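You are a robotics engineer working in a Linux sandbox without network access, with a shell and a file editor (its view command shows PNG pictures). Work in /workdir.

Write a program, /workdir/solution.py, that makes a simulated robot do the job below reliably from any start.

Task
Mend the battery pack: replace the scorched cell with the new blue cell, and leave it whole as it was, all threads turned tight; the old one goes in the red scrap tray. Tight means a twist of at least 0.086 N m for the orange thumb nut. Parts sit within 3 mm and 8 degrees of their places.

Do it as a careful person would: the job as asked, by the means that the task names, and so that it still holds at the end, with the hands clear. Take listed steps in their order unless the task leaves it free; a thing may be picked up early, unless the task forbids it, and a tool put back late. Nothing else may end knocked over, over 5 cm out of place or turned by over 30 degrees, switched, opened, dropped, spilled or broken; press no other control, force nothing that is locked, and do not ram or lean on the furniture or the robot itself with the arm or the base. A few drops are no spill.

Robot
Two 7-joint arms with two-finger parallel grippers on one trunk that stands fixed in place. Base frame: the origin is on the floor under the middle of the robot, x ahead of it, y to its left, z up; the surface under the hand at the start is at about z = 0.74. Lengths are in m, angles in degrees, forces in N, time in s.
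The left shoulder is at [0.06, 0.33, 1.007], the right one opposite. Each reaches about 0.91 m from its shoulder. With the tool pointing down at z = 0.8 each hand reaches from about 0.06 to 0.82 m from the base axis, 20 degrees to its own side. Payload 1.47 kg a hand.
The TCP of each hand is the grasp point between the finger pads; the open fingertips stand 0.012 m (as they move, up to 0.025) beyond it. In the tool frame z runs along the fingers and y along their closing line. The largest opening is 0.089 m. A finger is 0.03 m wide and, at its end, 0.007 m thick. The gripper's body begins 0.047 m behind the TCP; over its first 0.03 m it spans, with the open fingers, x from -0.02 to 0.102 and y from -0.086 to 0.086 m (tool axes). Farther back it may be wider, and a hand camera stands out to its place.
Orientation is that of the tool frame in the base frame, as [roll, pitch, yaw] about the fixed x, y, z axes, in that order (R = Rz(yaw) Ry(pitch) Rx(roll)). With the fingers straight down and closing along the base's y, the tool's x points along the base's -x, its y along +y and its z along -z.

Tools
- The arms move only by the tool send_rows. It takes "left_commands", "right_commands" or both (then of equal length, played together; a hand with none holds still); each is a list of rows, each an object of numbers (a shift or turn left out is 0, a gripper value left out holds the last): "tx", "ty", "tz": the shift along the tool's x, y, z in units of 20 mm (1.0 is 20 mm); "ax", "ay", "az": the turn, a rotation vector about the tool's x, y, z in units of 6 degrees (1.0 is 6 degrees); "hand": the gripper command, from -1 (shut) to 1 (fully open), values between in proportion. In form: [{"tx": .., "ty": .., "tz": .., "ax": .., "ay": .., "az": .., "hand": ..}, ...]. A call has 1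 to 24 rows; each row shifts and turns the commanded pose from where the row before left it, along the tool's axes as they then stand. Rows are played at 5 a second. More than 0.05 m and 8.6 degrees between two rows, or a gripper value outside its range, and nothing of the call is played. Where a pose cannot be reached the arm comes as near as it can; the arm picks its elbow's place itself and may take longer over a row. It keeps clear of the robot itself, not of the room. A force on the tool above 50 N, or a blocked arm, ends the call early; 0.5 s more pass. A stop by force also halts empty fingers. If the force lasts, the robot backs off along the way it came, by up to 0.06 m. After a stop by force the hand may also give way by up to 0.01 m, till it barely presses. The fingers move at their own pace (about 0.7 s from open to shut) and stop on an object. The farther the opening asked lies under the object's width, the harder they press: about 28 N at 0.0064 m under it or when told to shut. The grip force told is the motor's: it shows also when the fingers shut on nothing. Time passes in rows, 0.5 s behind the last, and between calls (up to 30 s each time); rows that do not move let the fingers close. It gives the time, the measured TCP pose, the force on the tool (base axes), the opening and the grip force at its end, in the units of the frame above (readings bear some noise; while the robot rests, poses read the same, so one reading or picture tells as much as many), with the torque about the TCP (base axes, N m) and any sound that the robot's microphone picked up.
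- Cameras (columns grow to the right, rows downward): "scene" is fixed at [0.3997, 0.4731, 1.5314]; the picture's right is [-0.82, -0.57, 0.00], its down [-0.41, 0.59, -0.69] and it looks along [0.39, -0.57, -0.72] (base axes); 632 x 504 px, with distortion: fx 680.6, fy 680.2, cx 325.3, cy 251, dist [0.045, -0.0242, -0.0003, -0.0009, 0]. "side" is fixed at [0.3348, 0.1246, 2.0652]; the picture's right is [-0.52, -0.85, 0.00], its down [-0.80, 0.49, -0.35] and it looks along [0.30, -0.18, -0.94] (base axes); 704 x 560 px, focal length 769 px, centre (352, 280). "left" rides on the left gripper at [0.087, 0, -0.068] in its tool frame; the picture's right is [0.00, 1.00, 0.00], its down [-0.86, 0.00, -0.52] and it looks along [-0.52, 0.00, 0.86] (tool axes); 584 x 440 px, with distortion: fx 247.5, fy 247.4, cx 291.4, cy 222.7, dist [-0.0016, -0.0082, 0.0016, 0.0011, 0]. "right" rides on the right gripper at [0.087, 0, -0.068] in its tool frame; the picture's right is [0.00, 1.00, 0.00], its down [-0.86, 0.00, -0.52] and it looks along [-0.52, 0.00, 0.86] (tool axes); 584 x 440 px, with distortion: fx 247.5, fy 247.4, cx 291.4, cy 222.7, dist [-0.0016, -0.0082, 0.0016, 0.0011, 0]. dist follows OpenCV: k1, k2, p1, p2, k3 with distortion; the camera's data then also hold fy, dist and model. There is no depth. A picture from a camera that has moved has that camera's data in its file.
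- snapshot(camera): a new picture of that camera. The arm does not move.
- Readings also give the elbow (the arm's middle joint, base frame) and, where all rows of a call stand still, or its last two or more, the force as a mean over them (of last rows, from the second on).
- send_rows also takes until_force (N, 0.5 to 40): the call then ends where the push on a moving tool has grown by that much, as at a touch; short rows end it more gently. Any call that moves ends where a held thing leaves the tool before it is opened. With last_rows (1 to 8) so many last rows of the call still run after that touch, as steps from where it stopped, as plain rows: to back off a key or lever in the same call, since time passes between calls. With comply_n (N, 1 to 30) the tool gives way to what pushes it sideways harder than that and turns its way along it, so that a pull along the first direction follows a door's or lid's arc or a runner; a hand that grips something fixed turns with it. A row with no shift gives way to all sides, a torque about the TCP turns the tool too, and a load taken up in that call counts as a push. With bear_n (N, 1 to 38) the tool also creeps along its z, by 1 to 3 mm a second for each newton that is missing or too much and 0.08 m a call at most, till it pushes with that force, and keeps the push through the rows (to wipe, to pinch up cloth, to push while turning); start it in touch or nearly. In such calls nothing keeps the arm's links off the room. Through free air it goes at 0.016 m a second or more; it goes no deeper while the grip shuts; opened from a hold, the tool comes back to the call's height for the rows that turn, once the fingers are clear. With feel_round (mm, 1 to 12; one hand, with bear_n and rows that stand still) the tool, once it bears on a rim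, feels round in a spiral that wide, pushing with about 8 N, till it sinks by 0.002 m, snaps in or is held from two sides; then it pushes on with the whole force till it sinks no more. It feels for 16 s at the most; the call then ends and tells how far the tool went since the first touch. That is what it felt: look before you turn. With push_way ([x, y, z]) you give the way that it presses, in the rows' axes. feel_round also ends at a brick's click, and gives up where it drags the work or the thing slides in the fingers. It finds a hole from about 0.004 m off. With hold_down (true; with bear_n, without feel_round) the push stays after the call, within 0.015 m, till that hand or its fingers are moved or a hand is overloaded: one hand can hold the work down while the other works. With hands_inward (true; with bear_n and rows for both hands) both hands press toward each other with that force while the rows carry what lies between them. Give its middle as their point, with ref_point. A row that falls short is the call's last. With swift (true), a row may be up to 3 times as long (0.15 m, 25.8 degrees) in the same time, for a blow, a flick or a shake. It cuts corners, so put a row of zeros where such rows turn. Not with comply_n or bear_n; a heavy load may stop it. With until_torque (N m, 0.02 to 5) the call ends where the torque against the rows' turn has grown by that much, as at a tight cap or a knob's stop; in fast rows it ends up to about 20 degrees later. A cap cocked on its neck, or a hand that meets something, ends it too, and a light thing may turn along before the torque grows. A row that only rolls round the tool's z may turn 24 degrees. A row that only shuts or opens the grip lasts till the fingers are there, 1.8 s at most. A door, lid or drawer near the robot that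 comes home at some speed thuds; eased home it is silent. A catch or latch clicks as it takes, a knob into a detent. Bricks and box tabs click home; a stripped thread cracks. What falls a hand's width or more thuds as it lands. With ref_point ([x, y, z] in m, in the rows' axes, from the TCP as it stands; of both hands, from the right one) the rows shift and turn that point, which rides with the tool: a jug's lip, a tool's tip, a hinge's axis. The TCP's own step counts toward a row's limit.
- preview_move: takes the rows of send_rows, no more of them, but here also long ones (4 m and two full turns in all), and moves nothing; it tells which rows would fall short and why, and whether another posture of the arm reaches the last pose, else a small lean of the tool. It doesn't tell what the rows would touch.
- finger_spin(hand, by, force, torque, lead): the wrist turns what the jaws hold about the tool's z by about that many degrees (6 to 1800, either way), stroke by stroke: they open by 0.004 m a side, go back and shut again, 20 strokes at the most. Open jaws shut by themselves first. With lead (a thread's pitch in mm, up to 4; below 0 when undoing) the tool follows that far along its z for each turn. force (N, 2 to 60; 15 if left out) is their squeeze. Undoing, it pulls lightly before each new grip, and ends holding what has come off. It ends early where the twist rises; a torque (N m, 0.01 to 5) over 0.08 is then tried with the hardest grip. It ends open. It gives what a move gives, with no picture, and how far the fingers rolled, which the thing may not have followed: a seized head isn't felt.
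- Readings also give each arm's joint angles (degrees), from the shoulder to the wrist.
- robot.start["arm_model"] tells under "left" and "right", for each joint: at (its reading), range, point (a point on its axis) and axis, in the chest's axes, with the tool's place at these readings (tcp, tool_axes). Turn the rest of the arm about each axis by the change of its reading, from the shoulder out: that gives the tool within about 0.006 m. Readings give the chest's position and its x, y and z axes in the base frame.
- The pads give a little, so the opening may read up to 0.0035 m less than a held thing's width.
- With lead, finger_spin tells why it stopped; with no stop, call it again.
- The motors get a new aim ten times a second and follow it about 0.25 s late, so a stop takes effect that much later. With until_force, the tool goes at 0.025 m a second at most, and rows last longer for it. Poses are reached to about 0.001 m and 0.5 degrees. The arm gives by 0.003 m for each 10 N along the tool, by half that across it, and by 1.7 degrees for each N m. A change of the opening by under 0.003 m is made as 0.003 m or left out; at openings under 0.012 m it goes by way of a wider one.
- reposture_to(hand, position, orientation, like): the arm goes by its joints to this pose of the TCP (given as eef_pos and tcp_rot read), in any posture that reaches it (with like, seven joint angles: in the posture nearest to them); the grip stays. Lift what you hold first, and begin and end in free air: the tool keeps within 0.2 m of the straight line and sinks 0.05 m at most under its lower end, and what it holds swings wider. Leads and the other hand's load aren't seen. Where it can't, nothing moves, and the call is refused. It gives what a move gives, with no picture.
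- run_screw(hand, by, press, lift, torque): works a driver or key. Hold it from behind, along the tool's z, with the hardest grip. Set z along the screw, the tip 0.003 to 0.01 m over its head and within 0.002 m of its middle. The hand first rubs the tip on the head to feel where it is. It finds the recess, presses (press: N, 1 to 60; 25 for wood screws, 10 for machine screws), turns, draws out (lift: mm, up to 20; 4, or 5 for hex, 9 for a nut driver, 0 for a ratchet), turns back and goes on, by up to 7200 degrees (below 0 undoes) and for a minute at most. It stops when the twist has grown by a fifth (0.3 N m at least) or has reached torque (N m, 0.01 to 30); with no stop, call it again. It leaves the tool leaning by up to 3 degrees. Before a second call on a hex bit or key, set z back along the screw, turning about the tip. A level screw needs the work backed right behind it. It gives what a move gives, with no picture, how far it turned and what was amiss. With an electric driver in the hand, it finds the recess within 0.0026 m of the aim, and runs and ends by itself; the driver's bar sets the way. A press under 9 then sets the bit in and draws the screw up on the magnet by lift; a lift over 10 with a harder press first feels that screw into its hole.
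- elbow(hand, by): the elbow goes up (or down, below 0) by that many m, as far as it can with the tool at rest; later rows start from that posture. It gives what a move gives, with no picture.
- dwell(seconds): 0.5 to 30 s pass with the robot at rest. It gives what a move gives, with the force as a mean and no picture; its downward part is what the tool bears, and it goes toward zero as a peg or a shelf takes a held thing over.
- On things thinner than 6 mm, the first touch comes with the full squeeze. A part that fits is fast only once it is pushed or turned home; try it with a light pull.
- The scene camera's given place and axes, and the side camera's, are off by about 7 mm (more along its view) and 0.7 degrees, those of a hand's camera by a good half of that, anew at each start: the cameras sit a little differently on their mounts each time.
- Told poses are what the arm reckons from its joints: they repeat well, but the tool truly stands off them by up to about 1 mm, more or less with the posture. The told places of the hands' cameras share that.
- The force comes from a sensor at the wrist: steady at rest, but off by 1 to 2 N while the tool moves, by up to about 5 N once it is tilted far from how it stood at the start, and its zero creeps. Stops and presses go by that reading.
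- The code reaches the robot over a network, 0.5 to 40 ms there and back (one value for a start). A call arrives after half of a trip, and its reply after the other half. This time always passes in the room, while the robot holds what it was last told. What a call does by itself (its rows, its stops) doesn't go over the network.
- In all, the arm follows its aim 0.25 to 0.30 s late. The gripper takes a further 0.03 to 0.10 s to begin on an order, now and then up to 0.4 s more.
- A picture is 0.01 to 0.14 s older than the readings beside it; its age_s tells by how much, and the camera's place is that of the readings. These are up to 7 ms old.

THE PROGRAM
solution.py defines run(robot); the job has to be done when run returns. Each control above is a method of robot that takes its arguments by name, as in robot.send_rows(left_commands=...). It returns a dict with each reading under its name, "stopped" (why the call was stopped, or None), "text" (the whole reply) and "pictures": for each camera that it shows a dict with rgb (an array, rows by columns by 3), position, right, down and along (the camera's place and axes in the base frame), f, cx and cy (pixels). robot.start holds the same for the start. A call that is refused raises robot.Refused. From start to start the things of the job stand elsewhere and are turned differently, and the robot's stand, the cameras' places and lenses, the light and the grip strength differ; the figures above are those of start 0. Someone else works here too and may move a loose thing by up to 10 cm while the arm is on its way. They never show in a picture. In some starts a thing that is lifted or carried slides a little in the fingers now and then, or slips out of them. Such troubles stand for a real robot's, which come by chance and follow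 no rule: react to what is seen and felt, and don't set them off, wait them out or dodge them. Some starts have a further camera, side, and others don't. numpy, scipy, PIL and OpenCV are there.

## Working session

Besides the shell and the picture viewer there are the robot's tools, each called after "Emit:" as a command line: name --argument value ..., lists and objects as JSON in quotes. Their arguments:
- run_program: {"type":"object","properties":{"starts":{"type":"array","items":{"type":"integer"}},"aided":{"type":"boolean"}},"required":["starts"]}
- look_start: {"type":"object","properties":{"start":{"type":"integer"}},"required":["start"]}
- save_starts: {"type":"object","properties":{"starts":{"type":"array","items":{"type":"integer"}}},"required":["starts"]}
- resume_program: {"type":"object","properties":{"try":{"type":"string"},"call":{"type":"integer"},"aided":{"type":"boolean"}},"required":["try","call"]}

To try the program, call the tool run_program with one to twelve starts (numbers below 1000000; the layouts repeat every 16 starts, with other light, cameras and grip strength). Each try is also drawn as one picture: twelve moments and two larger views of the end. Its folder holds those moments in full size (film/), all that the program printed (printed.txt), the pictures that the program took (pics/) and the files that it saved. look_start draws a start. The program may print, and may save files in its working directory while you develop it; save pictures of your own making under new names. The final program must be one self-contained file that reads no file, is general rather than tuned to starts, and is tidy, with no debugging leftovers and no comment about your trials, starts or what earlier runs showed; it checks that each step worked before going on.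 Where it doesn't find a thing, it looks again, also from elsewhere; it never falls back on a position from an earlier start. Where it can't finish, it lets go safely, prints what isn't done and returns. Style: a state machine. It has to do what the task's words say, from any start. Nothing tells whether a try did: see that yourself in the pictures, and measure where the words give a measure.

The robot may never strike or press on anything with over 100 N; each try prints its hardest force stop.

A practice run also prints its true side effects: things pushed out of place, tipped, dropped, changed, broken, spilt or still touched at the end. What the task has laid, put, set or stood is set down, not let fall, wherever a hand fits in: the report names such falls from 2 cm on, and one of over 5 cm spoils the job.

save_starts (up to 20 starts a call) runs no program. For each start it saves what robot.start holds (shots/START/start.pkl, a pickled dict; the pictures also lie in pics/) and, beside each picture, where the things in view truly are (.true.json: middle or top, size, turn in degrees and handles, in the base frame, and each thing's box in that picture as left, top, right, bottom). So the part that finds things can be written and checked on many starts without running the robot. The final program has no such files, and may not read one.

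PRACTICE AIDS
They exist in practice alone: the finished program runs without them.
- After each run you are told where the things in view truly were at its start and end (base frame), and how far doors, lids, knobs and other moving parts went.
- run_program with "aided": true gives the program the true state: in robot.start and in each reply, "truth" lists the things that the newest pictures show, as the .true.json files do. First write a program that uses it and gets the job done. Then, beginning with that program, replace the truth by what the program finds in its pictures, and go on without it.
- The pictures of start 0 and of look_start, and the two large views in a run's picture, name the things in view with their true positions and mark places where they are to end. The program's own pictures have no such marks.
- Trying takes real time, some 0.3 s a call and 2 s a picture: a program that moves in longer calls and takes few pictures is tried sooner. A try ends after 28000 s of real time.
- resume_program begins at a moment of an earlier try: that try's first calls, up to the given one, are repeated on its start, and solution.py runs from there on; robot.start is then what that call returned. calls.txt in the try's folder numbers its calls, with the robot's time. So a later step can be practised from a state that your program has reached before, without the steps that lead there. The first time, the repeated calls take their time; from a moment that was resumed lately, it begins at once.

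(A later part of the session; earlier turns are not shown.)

View /workdir/runs/020_start7/film.png

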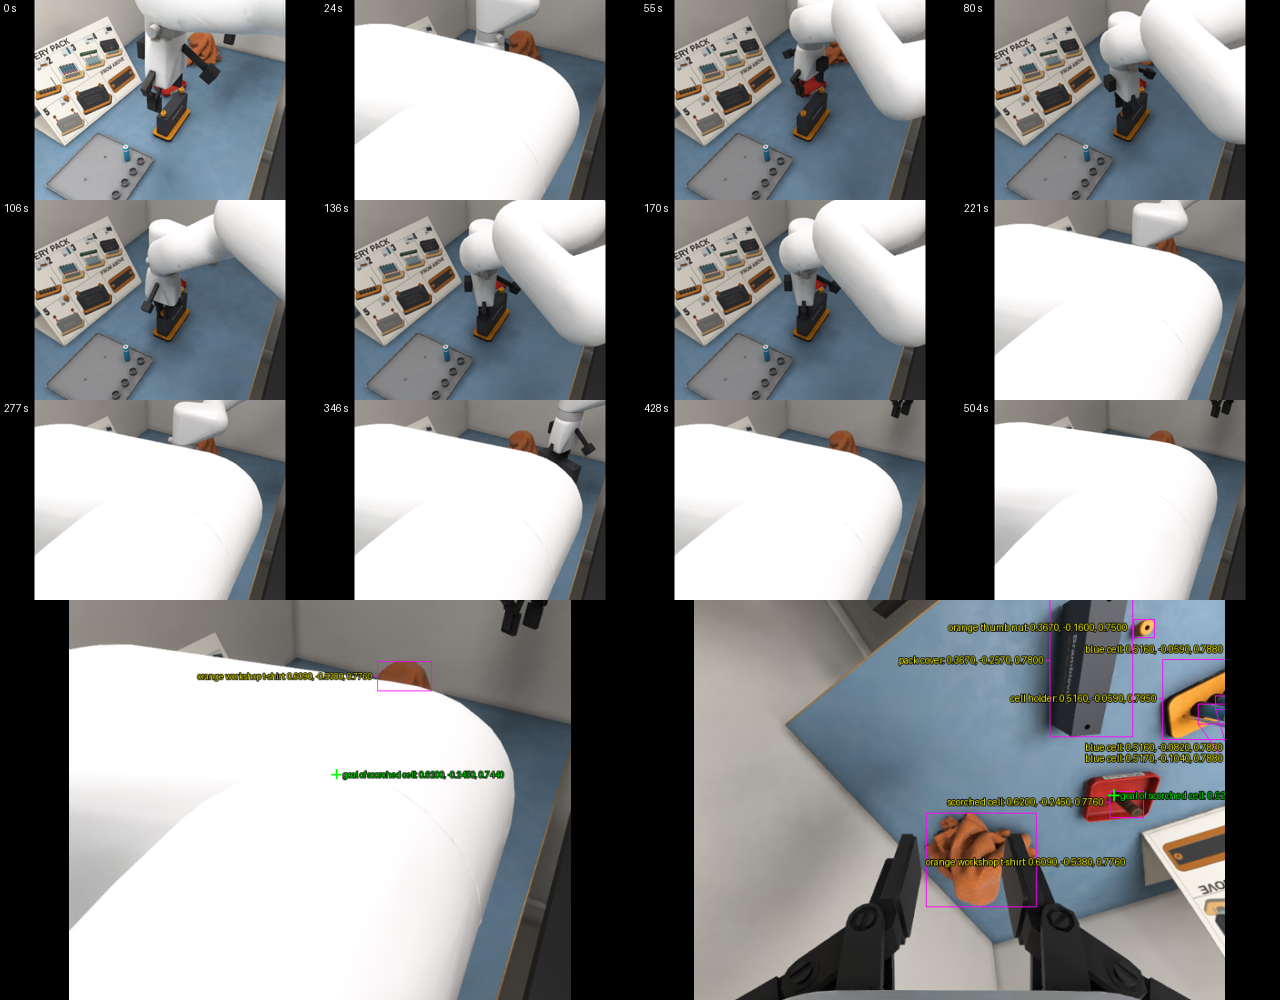

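```bash
cd /workdir; ls; ls runs | tail -20; wc -l src/*; cat src/a_geometry.py
```

```text
build.sh
dev
pics
runs
shots
solution.py
src
start0
tmp
014_start0
014_start10
014_start12
014_start4
014_start5
014_start8
015_start7
016_start2
016_start3
016_start6
016_start7
017_start3
018_start3
019_start3
020_start11
020_start13
020_start3
020_start6
020_start7
020_start9
  212 src/a_geometry.py
  247 src/b_vision.py
  154 src/c_arm.py
  428 src/d_job.py
  259 src/e_fsm.py
 1300 total
"""Mend a battery pack: swap its scorched cell for the new one and close the pack again.

A state machine undoes the two thumb nuts, parks nuts, cover and contact board on the table,
stands the scorched cell in the scrap tray, fits the new cell and builds the pack up again.
Every part is found with the hand cameras, by fitting its known outline to colour edges, and
is looked at again just before it is gripped and just before it is set in place.

Lengths are in metres, angles in degrees; poses are 4 x 4 matrices in the base frame.
"""
from collections import namedtuple
from enum import Enum, auto

import cv2
import numpy as np
from scipy.spatial.transform import Rotation

# ------------------------------------------------------------------------------ dimensions

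TABLE = 0.74
TRAY_FLOOR = 0.004          # both trays' floors, above the table
CARRY_LEVEL = 0.874         # whatever travels stays above this height, clear of the nuts
WORK_AREA = ((0.24, 0.94), (-0.56, 0.56))

# The pack, from the middle of its foot; x runs along the row of cells.
PLATE_TOP = 0.016
STUD_X = 0.067
STUD_TOP = 0.111
SOCKETS_X = (-0.046, -0.023, 0.0, 0.023, 0.046)
THREAD_LENGTH = 0.005
THREAD_PITCH = 0.0008

MAX_OPENING = 0.0889
MAX_STRETCH = 0.636         # shoulder to wrist, with the elbow still a little bent

# -------------------------------------------------------------------------------- geometry

Box = namedtuple("Box", "pose low high")
Piece = namedtuple("Piece", "points colour coloured_up_to", defaults=(np.inf,))


def frame(position=(0.0, 0.0, 0.0), axes=np.eye(3)):
    pose = np.eye(4)
    pose[:3, :3], pose[:3, 3] = axes, position
    return pose


def turn(axis, angle):
    return frame(axes=Rotation.from_euler(axis, angle, degrees=True).as_matrix())


def raised(pose, height):
    return frame((0.0, 0.0, height)) @ pose


def nudged(pose, twist, pivot=None):
    """The pose shifted and turned (radians) in a pivot's frame, or else about its own origin."""
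    pivot = frame(pose[:3, 3]) if pivot is None else pivot
    return pivot @ frame(twist[:3], Rotation.from_rotvec(twist[3:]).as_matrix()) @ inverse(pivot) @ pose


def transform(pose, points):
    return np.asarray(points) @ pose[:3, :3].T + pose[:3, 3]


def inverse(pose):
    return np.linalg.inv(pose)


def apart(a, b):
    """Level distance between two poses."""
    return float(np.linalg.norm(a[:2, 3] - b[:2, 3]))


def angle_between(a, b):
    return float(np.degrees(Rotation.from_matrix(a[:3, :3].T @ b[:3, :3]).magnitude()))


def yaw_of(pose):
    return float(np.degrees(np.arctan2(pose[1, 0], pose[0, 0])))


def hand_pose(position, heading, pitch=0.0):
    """Fingers down, the camera's side towards `heading` and lifted by `pitch`."""
    return frame(position) @ turn("z", heading) @ turn("x", 180.0) @ turn("y", pitch)


def prism(length, width, bottom, top, corner=0.0):
    """Corner points of an upright prism with rounded corners."""
    angles = np.radians(np.arange(3.75, 360.0, 7.5) if corner else [45.0, 135.0, 225.0, 315.0])
    cos, sin = np.cos(angles), np.sin(angles)
    ring = np.c_[np.sign(cos) * (length / 2 - corner) + corner * cos,
                 np.sign(sin) * (width / 2 - corner) + corner * sin]
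    return np.vstack([np.c_[ring, np.full(len(ring), z)] for z in sorted({bottom, top})])


def rod(diameter, bottom, top):
    return prism(diameter, diameter, bottom, top, diameter / 2)


def block(length, width, bottom, top, x=0.0):
    return Box(np.eye(4), np.array([x - length / 2, -width / 2, bottom]),
               np.array([x + length / 2, width / 2, top]))


def placed(pose, boxes):
    return [Box(pose @ box.pose, box.low, box.high) for box in boxes]


def fingertip(opening):
    """How far the fingertips stand beyond the TCP; they swing on links."""
    return float(np.sqrt(0.055 ** 2 - (opening / 2 - 0.009) ** 2) - 0.030)


def finger_boxes(opening):
    """The fingers and their links, in the tool frame."""
    inner, tip = opening / 2, fingertip(opening)
    half = [((-0.015, inner, -0.05), (0.015, inner + 0.007, tip)),
            ((-0.015, inner, -0.05), (0.015, inner + 0.015, tip - 0.013)),
            ((-0.021, inner, -0.07), (0.021, inner + 0.032, tip - 0.038)),
            ((-0.021, 0.010, -0.07), (0.021, 0.086, -0.036))]
    return [Box(turn("z", side), np.array(low), np.array(high))
            for side in (0.0, 180.0) for low, high in half]


def palm_box(front):
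    return Box(np.eye(4), np.array([-0.04, -0.09, -0.25]), np.array([front, 0.09, -0.047]))


def box_distance(box, points):
    local = transform(inverse(box.pose), points)
    return np.linalg.norm(np.maximum(np.maximum(box.low - local, local - box.high), 0.0), axis=1)


def box_points(box, spacing=0.006):
    """Points spread through a box."""
    ticks = [np.linspace(low, high, int((high - low) / step) + 2)
             for low, high, step in zip(box.low, box.high, (spacing, spacing, 2 * spacing))]
    return transform(box.pose, np.stack(np.meshgrid(*ticks), axis=-1).reshape(-1, 3))


# ---------------------------------------------------------------------------------- things

class Place(Enum):
    PACK = auto()
    TABLE = auto()
    HAND = auto()
    SCRAP = auto()


class Thing:
    """A thing's shape, from the middle of its foot, and what is known of where it is."""

    def __init__(self, name, size, pieces, grip_height=None, opening=None, seat=None, play=(0.0, 0.0)):
        self.name = name
        self.length, self.width, self.height = size
        self.pieces = pieces            # convex pieces whose outlines show; the first is the body
        self.boxes = [block(self.length, self.width, 0.0, self.height)]
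        self.grip_height = grip_height  # of the TCP above the foot
        self.opening = opening          # of the fingers on the way to it
        self.play = play                # how far it may shift along and pitch (radians) in the fingers
        self.seat = None if seat is None else frame(seat)
        self.place = Place.TABLE if seat is None else Place.PACK
        self.pose = None

    @property
    def round(self):
        return self.length == self.width


def make_holder():
    holder = Thing("cell holder", (0.172, 0.072, PLATE_TOP),
                   [Piece(prism(0.172, 0.072, 0.013, PLATE_TOP, 0.0145), "orange")])
    holder.boxes += [block(0.116, 0.022, PLATE_TOP, 0.081)]
    holder.boxes += [block(0.005, 0.005, PLATE_TOP, STUD_TOP, x) for x in (-STUD_X, STUD_X)]
    return holder


NUT_HEAD = rod(0.0179, 0.0083, 0.0194)


def make_nut(x):
    with_collar = np.vstack([NUT_HEAD, rod(0.0085, 0.0005, 0.0005)])
    return Thing("thumb nut", (0.0179, 0.0179, 0.020), [Piece(with_collar, "orange")],
                 grip_height=0.030, opening=0.034, seat=(x, 0.0, 0.096))


def make_cover():
    return Thing("cover", (0.156, 0.039, 0.080), [Piece(prism(0.156, 0.039, 0.080, 0.080), "dark"), Piece(prism(0.156, 0.039, 0.0, 0.080), None)],
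                 grip_height=0.074, opening=0.062, seat=(0.0, 0.0, PLATE_TOP), play=(0.002, 0.08))


def make_board():
    return Thing("contact board", (0.148, 0.026, 0.010),
                 [Piece(prism(0.148, 0.026, 0.009, 0.010), "green")],
                 grip_height=0.027, opening=0.046, seat=(0.0, 0.0, 0.081), play=(0.002, 0.08))


def make_new_cell():
    return Thing("new cell", (0.0184, 0.0184, 0.065),
                 [Piece(rod(0.0182, 0.0005, 0.0635), "blue", 0.046),
                  Piece(rod(0.0146, 0.0640, 0.0640), "grey")], grip_height=0.064, opening=0.040, play=(0.0, 0.03))


def make_old_cell():
    return Thing("scorched cell", (0.0184, 0.0184, 0.065), [Piece(rod(0.0182, 0.0005, 0.0635), "brown")],
                 grip_height=0.064, opening=0.040, play=(0.0, 0.03))


def make_scrap_tray():
    shell = np.vstack([prism(0.112, 0.082, 0.001, 0.001, 0.010), prism(0.119, 0.089, 0.02, 0.0235, 0.011)])
    return Thing("scrap tray", (0.120, 0.090, 0.024), [Piece(shell, "red")])
```

```bash
cd /workdir; cat src/b_vision.py
```

```text
# ---------------------------------------------------------------------------------- vision

MAT_COLOUR = np.array([120.0, 155.0, 185.0], np.float32)    # pictures are balanced to this
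MAP_STEP = 0.002
EDGE_NOISE = 0.6                                            # pixels

# The mix of red, green and blue that falls across an outline; any change counts for the rest.
EDGE_SIGNAL = {"orange": (1.0, 0.0, -1.0), "red": (1.0, -0.8, 0.0), "green": (-0.6, 1.0, -0.45),
               "blue": (-1.4, 0.0, 1.0), "grey": (1.0, 0.0, 0.0)}

# How far a fit may move a pose: shifts along, then turns (radians) about, x, y and z.
ON_TABLE = np.array([0.05, 0.05, 1e-4, 1e-4, 1e-4, 0.3])
MOUNT_SLACK = np.array([0.006, 0.006, 0.006, 0.01, 0.01, 0.01])
POSTURE_SLACK = np.array([0.0004, 0.0004, 0.0004, 0.0006, 0.0006, 0.0006])


def colour_masks(image):
    red, green, blue = (image[..., i] + 2.0 for i in range(3))
    bright, cool = np.maximum(np.maximum(red, green), blue), np.log(blue / red)
    warm = (green > 0.46 * red) & (green < 1.06 * red)
    masks = {
        "orange": warm & (((red - blue > 70) & (cool < -0.3)) | ((red > 35) & (cool < -0.9))),
        "red": (red > 45) & (green <= 0.46 * red) & (blue < 0.55 * red),
        "green": (green > 1.3 * red) & (green > 1.15 * blue) & (green > 25),
        "blue": (cool > 0.66) & (green > 1.4 * red) & (blue > 0.95 * green) & (blue > 35),
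        "mat": (cool >= 0.26) & (cool <= 0.66) & (blue > green) & (bright > 78),
        "grey": np.abs(cool) < 0.3,
    }
    plain = ~(masks["orange"] | masks["red"] | masks["green"] | masks["blue"] | masks["mat"])
    masks["brown"] = plain & (cool < -0.1) & (bright < 150)
    masks["dark"] = plain & (cool >= -0.3) & (bright < 165)
    masks.update({colour: filled(masks[colour]) for colour in ("red", "green", "blue")})
    return masks


def filled(mask):
    """The convex hulls of a mask's patches, which takes in labels, pads and end caps."""
    closed = cv2.morphologyEx(mask.astype(np.uint8), cv2.MORPH_CLOSE, np.ones((5, 5), np.uint8))
    for contour in cv2.findContours(closed, cv2.RETR_EXTERNAL, cv2.CHAIN_APPROX_SIMPLE)[0]:
        cv2.fillConvexPoly(closed, cv2.convexHull(contour), 1)
    return closed > 0


def sample(image, pixels):
    """Interpolated values at a two-dimensional array of pixels."""
    return cv2.remap(image.astype(np.float32, copy=False), pixels.astype(np.float32), None,
                     cv2.INTER_LINEAR)


class View:
    """A hand camera's picture, undistorted and balanced, with the pose it was taken from."""

    def __init__(self, picture, tool, opening, mount):
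        self.tool, self.mount = tool, mount
        self.focal = np.array([picture["f"], picture.get("fy", picture["f"])])
        self.centre = np.array([picture["cx"], picture["cy"]])
        matrix = np.vstack([np.c_[np.diag(self.focal), self.centre], [0.0, 0.0, 1.0]])
        rgb = cv2.undistort(np.ascontiguousarray(picture["rgb"]), matrix,
                            np.array(picture.get("dist", np.zeros(5)), float))
        image = cv2.GaussianBlur(rgb.astype(np.float32), (0, 0), 0.7)
        self.image = image * (MAT_COLOUR / self.mat_colour(image))
        self.masks = colour_masks(self.image)
        self.hand = placed(tool, finger_boxes(opening) + [palm_box(0.04)])

    @staticmethod
    def mat_colour(image):
        pixels = image[::4, ::4].reshape(-1, 3)
        red, green, blue = pixels.T
        bluish = (blue > 1.12 * red) & (green > 1.05 * red) & (blue > 60)
        return np.median(pixels[bluish], axis=0) if bluish.sum() > 200 else MAT_COLOUR

    @property
    def camera(self):
        return self.tool @ self.mount

    def project(self, points, camera=None):
        local = transform(inverse(self.camera if camera is None else camera), points)
        return local[:, :2] / np.maximum(local[:, 2:], 0.005) * self.focal + self.centre

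    def sees(self, points, blockers=(), margin=0.0015):
        """Which points lie in the picture with neither the hand nor a blocker before them."""
        pixels = self.project(points)
        seen = np.all((pixels > 8) & (pixels < np.array(self.image.shape[1::-1]) - 9), axis=1)
        for box in [*self.hand, *blockers]:
            into = inverse(box.pose)
            eye = transform(into, self.camera[:3, 3])
            ray = transform(into, points[seen]) - eye + 1e-12
            a, b = (box.low - margin - eye) / ray, (box.high + margin - eye) / ray
            enter, leave = np.minimum(a, b).max(axis=1), np.maximum(a, b).min(axis=1)
            seen[seen] = (enter > leave) | (enter > 1.0) | (leave < 0.0)
        return seen

    def values(self, image, points):
        return sample(image, self.project(points)[None])[0]


def outline(view, camera, points, step=2.0):
    """Points along the silhouette of a convex body, with their outward normals in the picture."""
    pixels = view.project(points, camera).clip(-2000.0, 2500.0)
    first = cv2.convexHull(pixels.astype(np.float32), returnPoints=False)[:, 0]
    second = np.roll(first, -1)
    sides = pixels[second] - pixels[first]
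    lengths = np.linalg.norm(sides, axis=1) + 1e-9
    ends = np.r_[0.0, np.cumsum(lengths)]
    along = np.arange(0.0, ends[-1], step)
    side = np.searchsorted(ends, along, "right") - 1
    share = ((along - ends[side]) / lengths[side])[:, None]
    normals = np.c_[sides[side, 1], -sides[side, 0]] / lengths[side, None]
    return points[first[side]] * (1 - share) + points[second[side]] * share, normals


def edge_offsets(view, pixels, normals, colour, reach):
    """How far along each normal the colour ends, in pixels; NaN where it has no such edge."""
    steps = np.arange(-reach - 4.0, reach + 4.1, 0.5)
    lines = pixels[:, None] + steps[None, :, None] * normals[:, None]
    profile = sample(view.image, lines)
    change = profile[:, 6:-8] - profile[:, 8:-6]
    slope = change @ EDGE_SIGNAL[colour] if colour in EDGE_SIGNAL else np.linalg.norm(change, axis=2)
    before, peak, after, steps = slope[:, :-2], slope[:, 1:-1], slope[:, 2:], steps[8:-8]
    edge = (peak > 5.0) & (peak >= before) & (peak >= after)
    if colour is not None:
        coloured = sample(view.masks[colour], lines) > 0.5
        edge &= coloured[:, :-16] | coloured[:, 3:-13]
        if colour not in ("grey", "dark"):      # these also lie round the parts that have them
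            edge &= ~coloured[:, 13:-3]
    offsets = steps + 0.25 * (before - after) / np.minimum(before - 2 * peak + after, -1e-6)
    best = np.argmax(edge * peak * np.exp(-0.5 * (steps / reach) ** 2), axis=1)
    return np.where(edge, offsets, np.nan)[np.arange(len(pixels)), best]


def measure(view, camera, pieces, pose, blockers, reach):
    """Visible outline points, their offsets from the picture's edges, how a shift of each point
    changes its offset, and the share of the outline that is visible."""
    found, total = [], 0
    for piece in pieces:
        points, normals = outline(view, camera, transform(pose, piece.points))
        coloured = transform(inverse(pose), points)[:, 2] < piece.coloured_up_to
        seen = coloured & view.sees(points, blockers)
        total += coloured.sum()
        if seen.any():
            points, normals = points[seen], normals[seen]
            offsets = edge_offsets(view, view.project(points, camera), normals, piece.colour, reach)
            local, scaled = transform(inverse(camera), points), normals * view.focal
            slope = np.c_[scaled, -(scaled * local[:, :2]).sum(axis=1) / local[:, 2]] / local[:, 2:]
            found.append((points, offsets, slope @ camera[:3, :3].T))
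    if not found:
        return np.zeros((0, 3)), np.zeros(0), np.zeros((0, 3)), 0.0
    points, offsets, slopes = (np.concatenate(column) for column in zip(*found))
    return points, offsets, slopes, len(points) / total


class Fit(namedtuple("Fit", "pose mount support visible")):
    """A fitted pose; `support` is the least share, over the views, of visible outline that
    lies on an edge, and `visible` the share of the outline that the best view shows."""

    def holds(self, support=0.6, visible=0.2):
        return self.support >= support and self.visible >= visible


def fit(views, pieces, pose, slack, blockers=lambda pose, view: (), reach=8.0, pivot=None,
        calibrate=False):
    """Fit a pose, and with `calibrate` the camera's mount too, to the edges in the views."""
    spread = np.r_[slack, MOUNT_SLACK if calibrate else np.full(6, 1e-7),
                   np.tile(POSTURE_SLACK, len(views))]
    prior = np.diag((EDGE_NOISE / spread) ** 2)
    state = np.zeros(len(spread))
    pivot = frame(pose[:3, 3]) if pivot is None else pivot

    def lever(points, slopes, about, along):
        return np.c_[slopes @ along, np.cross(points - about[:3, 3], slopes) @ along]

    for span in [*np.round(np.geomspace(reach, 2.0, 5)), 2.0]:
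        trial, mount = nudged(pose, state[:6], pivot), nudged(views[0].mount, state[6:12])
        jacobians, gaps, support, visible = [], [], [], []
        for i, view in enumerate(views):
            own = slice(12 + 6 * i, 18 + 6 * i)
            tool = nudged(view.tool, state[own])
            camera = tool @ mount
            points, offsets, slopes, share = measure(view, camera, pieces, trial,
                                                     blockers(trial, view), span)
            if share > 0.08:
                support.append(np.mean(np.abs(offsets) < 0.9))
            visible.append(share)
            good = np.isfinite(offsets)
            points, slopes = points[good], slopes[good]
            jacobian = np.zeros((len(points), len(state)))
            jacobian[:, :6] = lever(points, slopes, pivot @ frame(state[:3]), pivot[:3, :3])
            jacobian[:, 6:12] = -lever(points, slopes, camera, tool[:3, :3])
            jacobian[:, own] = -lever(points, slopes, tool, np.eye(3))
            jacobians.append(jacobian)
            gaps.append(offsets[good])
        jacobian, gap, step = np.vstack(jacobians), np.concatenate(gaps), np.zeros(len(state))
        for width in np.geomspace(span, max(0.35, span / 6), 6):
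            weighted = jacobian.T / (1 + ((gap - jacobian @ step) / width) ** 2)
            step = np.linalg.solve(weighted @ jacobian + prior, weighted @ gap - prior @ state)
        state += step
    return Fit(nudged(pose, state[:6], pivot), nudged(views[0].mount, state[6:12]),
               min(support, default=0.0), max(visible))


def map_grid(area):
    xs, ys = (np.arange(low, high, MAP_STEP) for low, high in area)
    return np.stack(np.meshgrid(xs, ys, indexing="ij"), axis=-1)


def evidence(view, scores, grid, height, blockers):
    """A picture of scores laid onto a level plane; 0 where the plane can't be seen."""
    points = np.c_[grid.reshape(-1, 2), np.full(grid[..., 0].size, height)]
    pixels = view.project(points).reshape(grid.shape).clip(-10.0, 2000.0)
    return sample(scores, pixels) * view.sees(points, blockers).reshape(grid.shape[:2])


def footprint_kernel(length, width, yaw, is_round, rim=0.006):
    """Weights that reward a footprint full of evidence and a rim free of it."""
    half = int((np.hypot(length, width) / 2 + 2 * rim) / MAP_STEP)
    offsets = np.moveaxis(np.mgrid[-half:half + 1, -half:half + 1], 0, -1) * MAP_STEP
    local = offsets @ turn("z", yaw)[:2, :2]
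    if is_round:
        outside = np.linalg.norm(local, axis=-1) - width / 2
    else:
        outside = (np.abs(local) - (length / 2, width / 2)).max(axis=-1)
    body, around = outside < 0.0, (outside > MAP_STEP) & (outside < MAP_STEP + rim)
    return (body / body.sum() - 0.7 * around / around.sum()).astype(np.float32)


def guesses(view, thing, area, blockers, count=10):
    """The likeliest poses of an upright thing on the table, from its colour seen from above."""
    body = thing.pieces[0]
    mask = view.masks[body.colour]
    scores = np.where(mask, 1.0, -1.0)
    if len(thing.boxes) > 1:        # the holder's plate may lie behind its own load
        scores[~mask & ~view.masks["mat"]] = 0.0
    grid = map_grid(area)
    bottom, top = body.points[:, 2].min(), min(body.points[:, 2].max(), body.coloured_up_to)
    plan = np.minimum(*(evidence(view, scores, grid, TABLE + bottom + share * (top - bottom), blockers)
                        for share in (0.15, 0.85)))
    yaws = [0.0] if thing.round else np.arange(-180.0, 0.0, 5.0)
    match = np.stack([cv2.filter2D(plan, -1, footprint_kernel(thing.length, thing.width, yaw, thing.round))
                      for yaw in yaws])
    best, poses = match.max(axis=0), []
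    while len(poses) < count and best.max() > 0.4:
        i, j = np.unravel_index(best.argmax(), best.shape)
        poses.append(frame((*grid[i, j], TABLE)) @ turn("z", yaws[match[:, i, j].argmax()]))
        best[np.linalg.norm(grid - grid[i, j], axis=-1) < max(0.02, 0.6 * thing.length)] = 0.0
    return poses
```

```bash
cd /workdir; cat src/c_arm.py
```

```text
# ------------------------------------------------------------------------------------ arms

class Setback(Exception):
    """A step didn't work; the state machine may try it again."""


class Arm:
    """One arm with its gripper and camera.

    Headings are counted so that the wrist stays within its range: times `sign`, they run from
    the camera facing the robot, round the inner side, to the camera facing the robot again.
    """

    HEADINGS = (-162.0, 138.0)

    def __init__(self, robot, side):
        self.robot, self.side = robot, side
        self.sign = 1.0 if side == "left" else -1.0
        self.reading = robot.start
        self.shoulder = np.add(robot.start["chest position"], robot.start["arm_model"][side]["point"][0])
        self.aim = self.pose
        picture = robot.start["pictures"][side]
        axes = Rotation.from_matrix(np.column_stack([picture[k] for k in ("right", "down", "along")]))
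        self.mount = inverse(self.pose) @ frame(picture["position"], axes.as_matrix())
        self.calibrated = False
        self.held = None
        self.grasp = None       # the held thing's pose in the tool frame

    def read(self, name):
        return self.reading[f"{self.side}_{name}"]

    @property
    def pose(self):
        return frame(self.read("eef_pos"),
                     Rotation.from_euler("xyz", self.read("tcp_rot"), degrees=True).as_matrix())

    @property
    def opening(self):
        return self.read("gripper_width")

    @property
    def carry_height(self):
        """The TCP height at which the fingers and what they hold pass over everything."""
        below = 0.026
        if self.held is not None:
            below = max(below, transform(self.grasp, box_points(self.held.boxes[0]))[:, 2].max())
        return CARRY_LEVEL + below

    def heading(self, pose):
        angle = self.sign * np.degrees(np.arctan2(pose[0, 1], -pose[1, 1]))
        return self.sign * ((angle + 195.0) % 360.0 - 195.0)

    def stretch(self, pose):
        """The distance from shoulder to wrist that a pose needs at the least."""
        offset = pose[:3, 3] - 0.247 * pose[:3, 2] - self.shoulder
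        axial = offset @ pose[:3, 2]
        return float(np.hypot(axial, np.linalg.norm(offset - axial * pose[:3, 2]) - 0.076))

    def reaches(self, pose, stretch=MAX_STRETCH):
        low, high = self.HEADINGS
        return low <= self.sign * self.heading(pose) <= high and self.stretch(pose) <= stretch

    def drawn_in(self, pose):
        """The pose, brought towards the shoulder until it is within reach."""
        inward = np.r_[(self.shoulder - pose[:3, 3])[:2], 0.0]
        step = frame(0.002 * inward / np.linalg.norm(inward))
        for _ in range(300):
            if self.stretch(pose) <= MAX_STRETCH + 0.004:
                break
            pose = step @ pose
        return pose

    def look(self):
        picture = self.robot.snapshot(camera=self.side)["pictures"][self.side]
        return View(picture, self.pose, self.opening, self.mount)

    def play(self, rows, **options):
        """Send rows; returns why they were stopped, or None."""
        for first in range(0, len(rows), 24):
            self.reading = self.robot.send_rows(
                **{f"{self.side}_commands": rows[first:first + 24]}, **options)
            if self.reading["stopped"]:
                break
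        self.aim = self.pose
        if self.held is not None and self.opening < 0.6 * min(self.held.width, self.held.height):
            lost, self.held = self.held, None
            lost.place, lost.pose = Place.TABLE, self.pose @ self.grasp
            raise Setback(f"the {lost.name} slipped out of the fingers")
        return self.reading["stopped"]

    def rows_to(self, goal, step):
        first, last = self.heading(self.aim), self.heading(goal)
        lean = Rotation.from_matrix([(turn("z", -first) @ self.aim)[:3, :3], (turn("z", -last) @ goal)[:3, :3]])
        change = (lean[0].inv() * lean[1]).as_rotvec()
        shift = goal[:3, 3] - self.aim[:3, 3]
        count = int(max(np.linalg.norm(shift) / step,
                        (abs(last - first) + np.degrees(np.linalg.norm(change))) / 8.0)) + 1
        rows, before = [], self.aim
        for share in np.arange(1, count + 1) / count:
            after = (frame(self.aim[:3, 3] + share * shift) @ turn("z", first + share * (last - first))
                     @ frame(axes=(lean[0] * Rotation.from_rotvec(share * change)).as_matrix()))
            delta = inverse(before) @ after
            values = np.r_[delta[:3, 3] / 0.02, Rotation.from_matrix(delta[:3, :3]).as_rotvec(degrees=True) / 6]
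            rows.append(dict(zip(("tx", "ty", "tz", "ax", "ay", "az"), values.tolist())))
            before = after
        return rows

    def move(self, goal, step=0.035):
        """Go straight to a pose through free air."""
        stopped = self.play(self.rows_to(goal, step) + [{"tx": 0.0}])
        error = np.linalg.norm(self.pose[:3, 3] - goal[:3, 3])
        if stopped or error > 0.008 or angle_between(self.pose, goal) > 3.0:
            raise Setback(f"the {self.side} hand didn't get where it was sent")
        if error < 0.0012:
            self.aim = frame(goal[:3, 3] + 0.4 * (self.pose[:3, 3] - goal[:3, 3]), self.pose[:3, :3])

    def feel(self, goal, force, step=0.004):
        """Go straight towards a pose until something resists; returns whether it did."""
        return bool(self.play(self.rows_to(goal, step) + [{"tx": 0.0}], until_force=force))

    def travel(self, goal):
        """Go up to the carrying height, across, and down to a pose."""
        height = self.carry_height
        if self.pose[2, 3] < height - 0.002:
            self.move(self.drawn_in(raised(self.pose, height - self.pose[2, 3])), step=0.025)
        if abs(self.read("joint angles")[4]) > 20.0 and apart(self.pose, goal) > 0.05:
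            self.lift_elbow()
        if goal[2, 3] < height - 0.002:
            self.move(self.drawn_in(raised(goal, height - goal[2, 3])))
        self.move(goal, step=0.025)

    def lift_elbow(self):
        """The elbow drifts outwards as the wrist turns, which takes the shoulder to its limit."""
        self.reading = self.robot.elbow(hand=self.side, by=0.3)
        self.aim = self.pose

    def roll(self, angle, feed=0.0, step=23.9, **options):
        """Turn about the tool's axis, clockwise from above, and sink by `feed` on the way."""
        count = int(np.ceil(abs(angle) / step))
        return self.play([{"az": angle / count / 6, "tz": feed / count / 0.02}] * count, **options)

    def fingers(self, opening):
        aim = self.aim
        self.play([{"hand": float(np.clip(2 * opening / MAX_OPENING - 1, -1.0, 1.0))}])
        if np.linalg.norm(aim[:3, 3] - self.pose[:3, 3]) < 0.001:
            self.aim = aim

    def stand_by(self):
        """Wait beside the work, out of the other arm's way."""
        waiting = hand_pose((0.36, 0.44 * self.sign, 1.06), -150.0 * self.sign)
        if apart(self.pose, waiting) > 0.02:
            self.travel(waiting)
```

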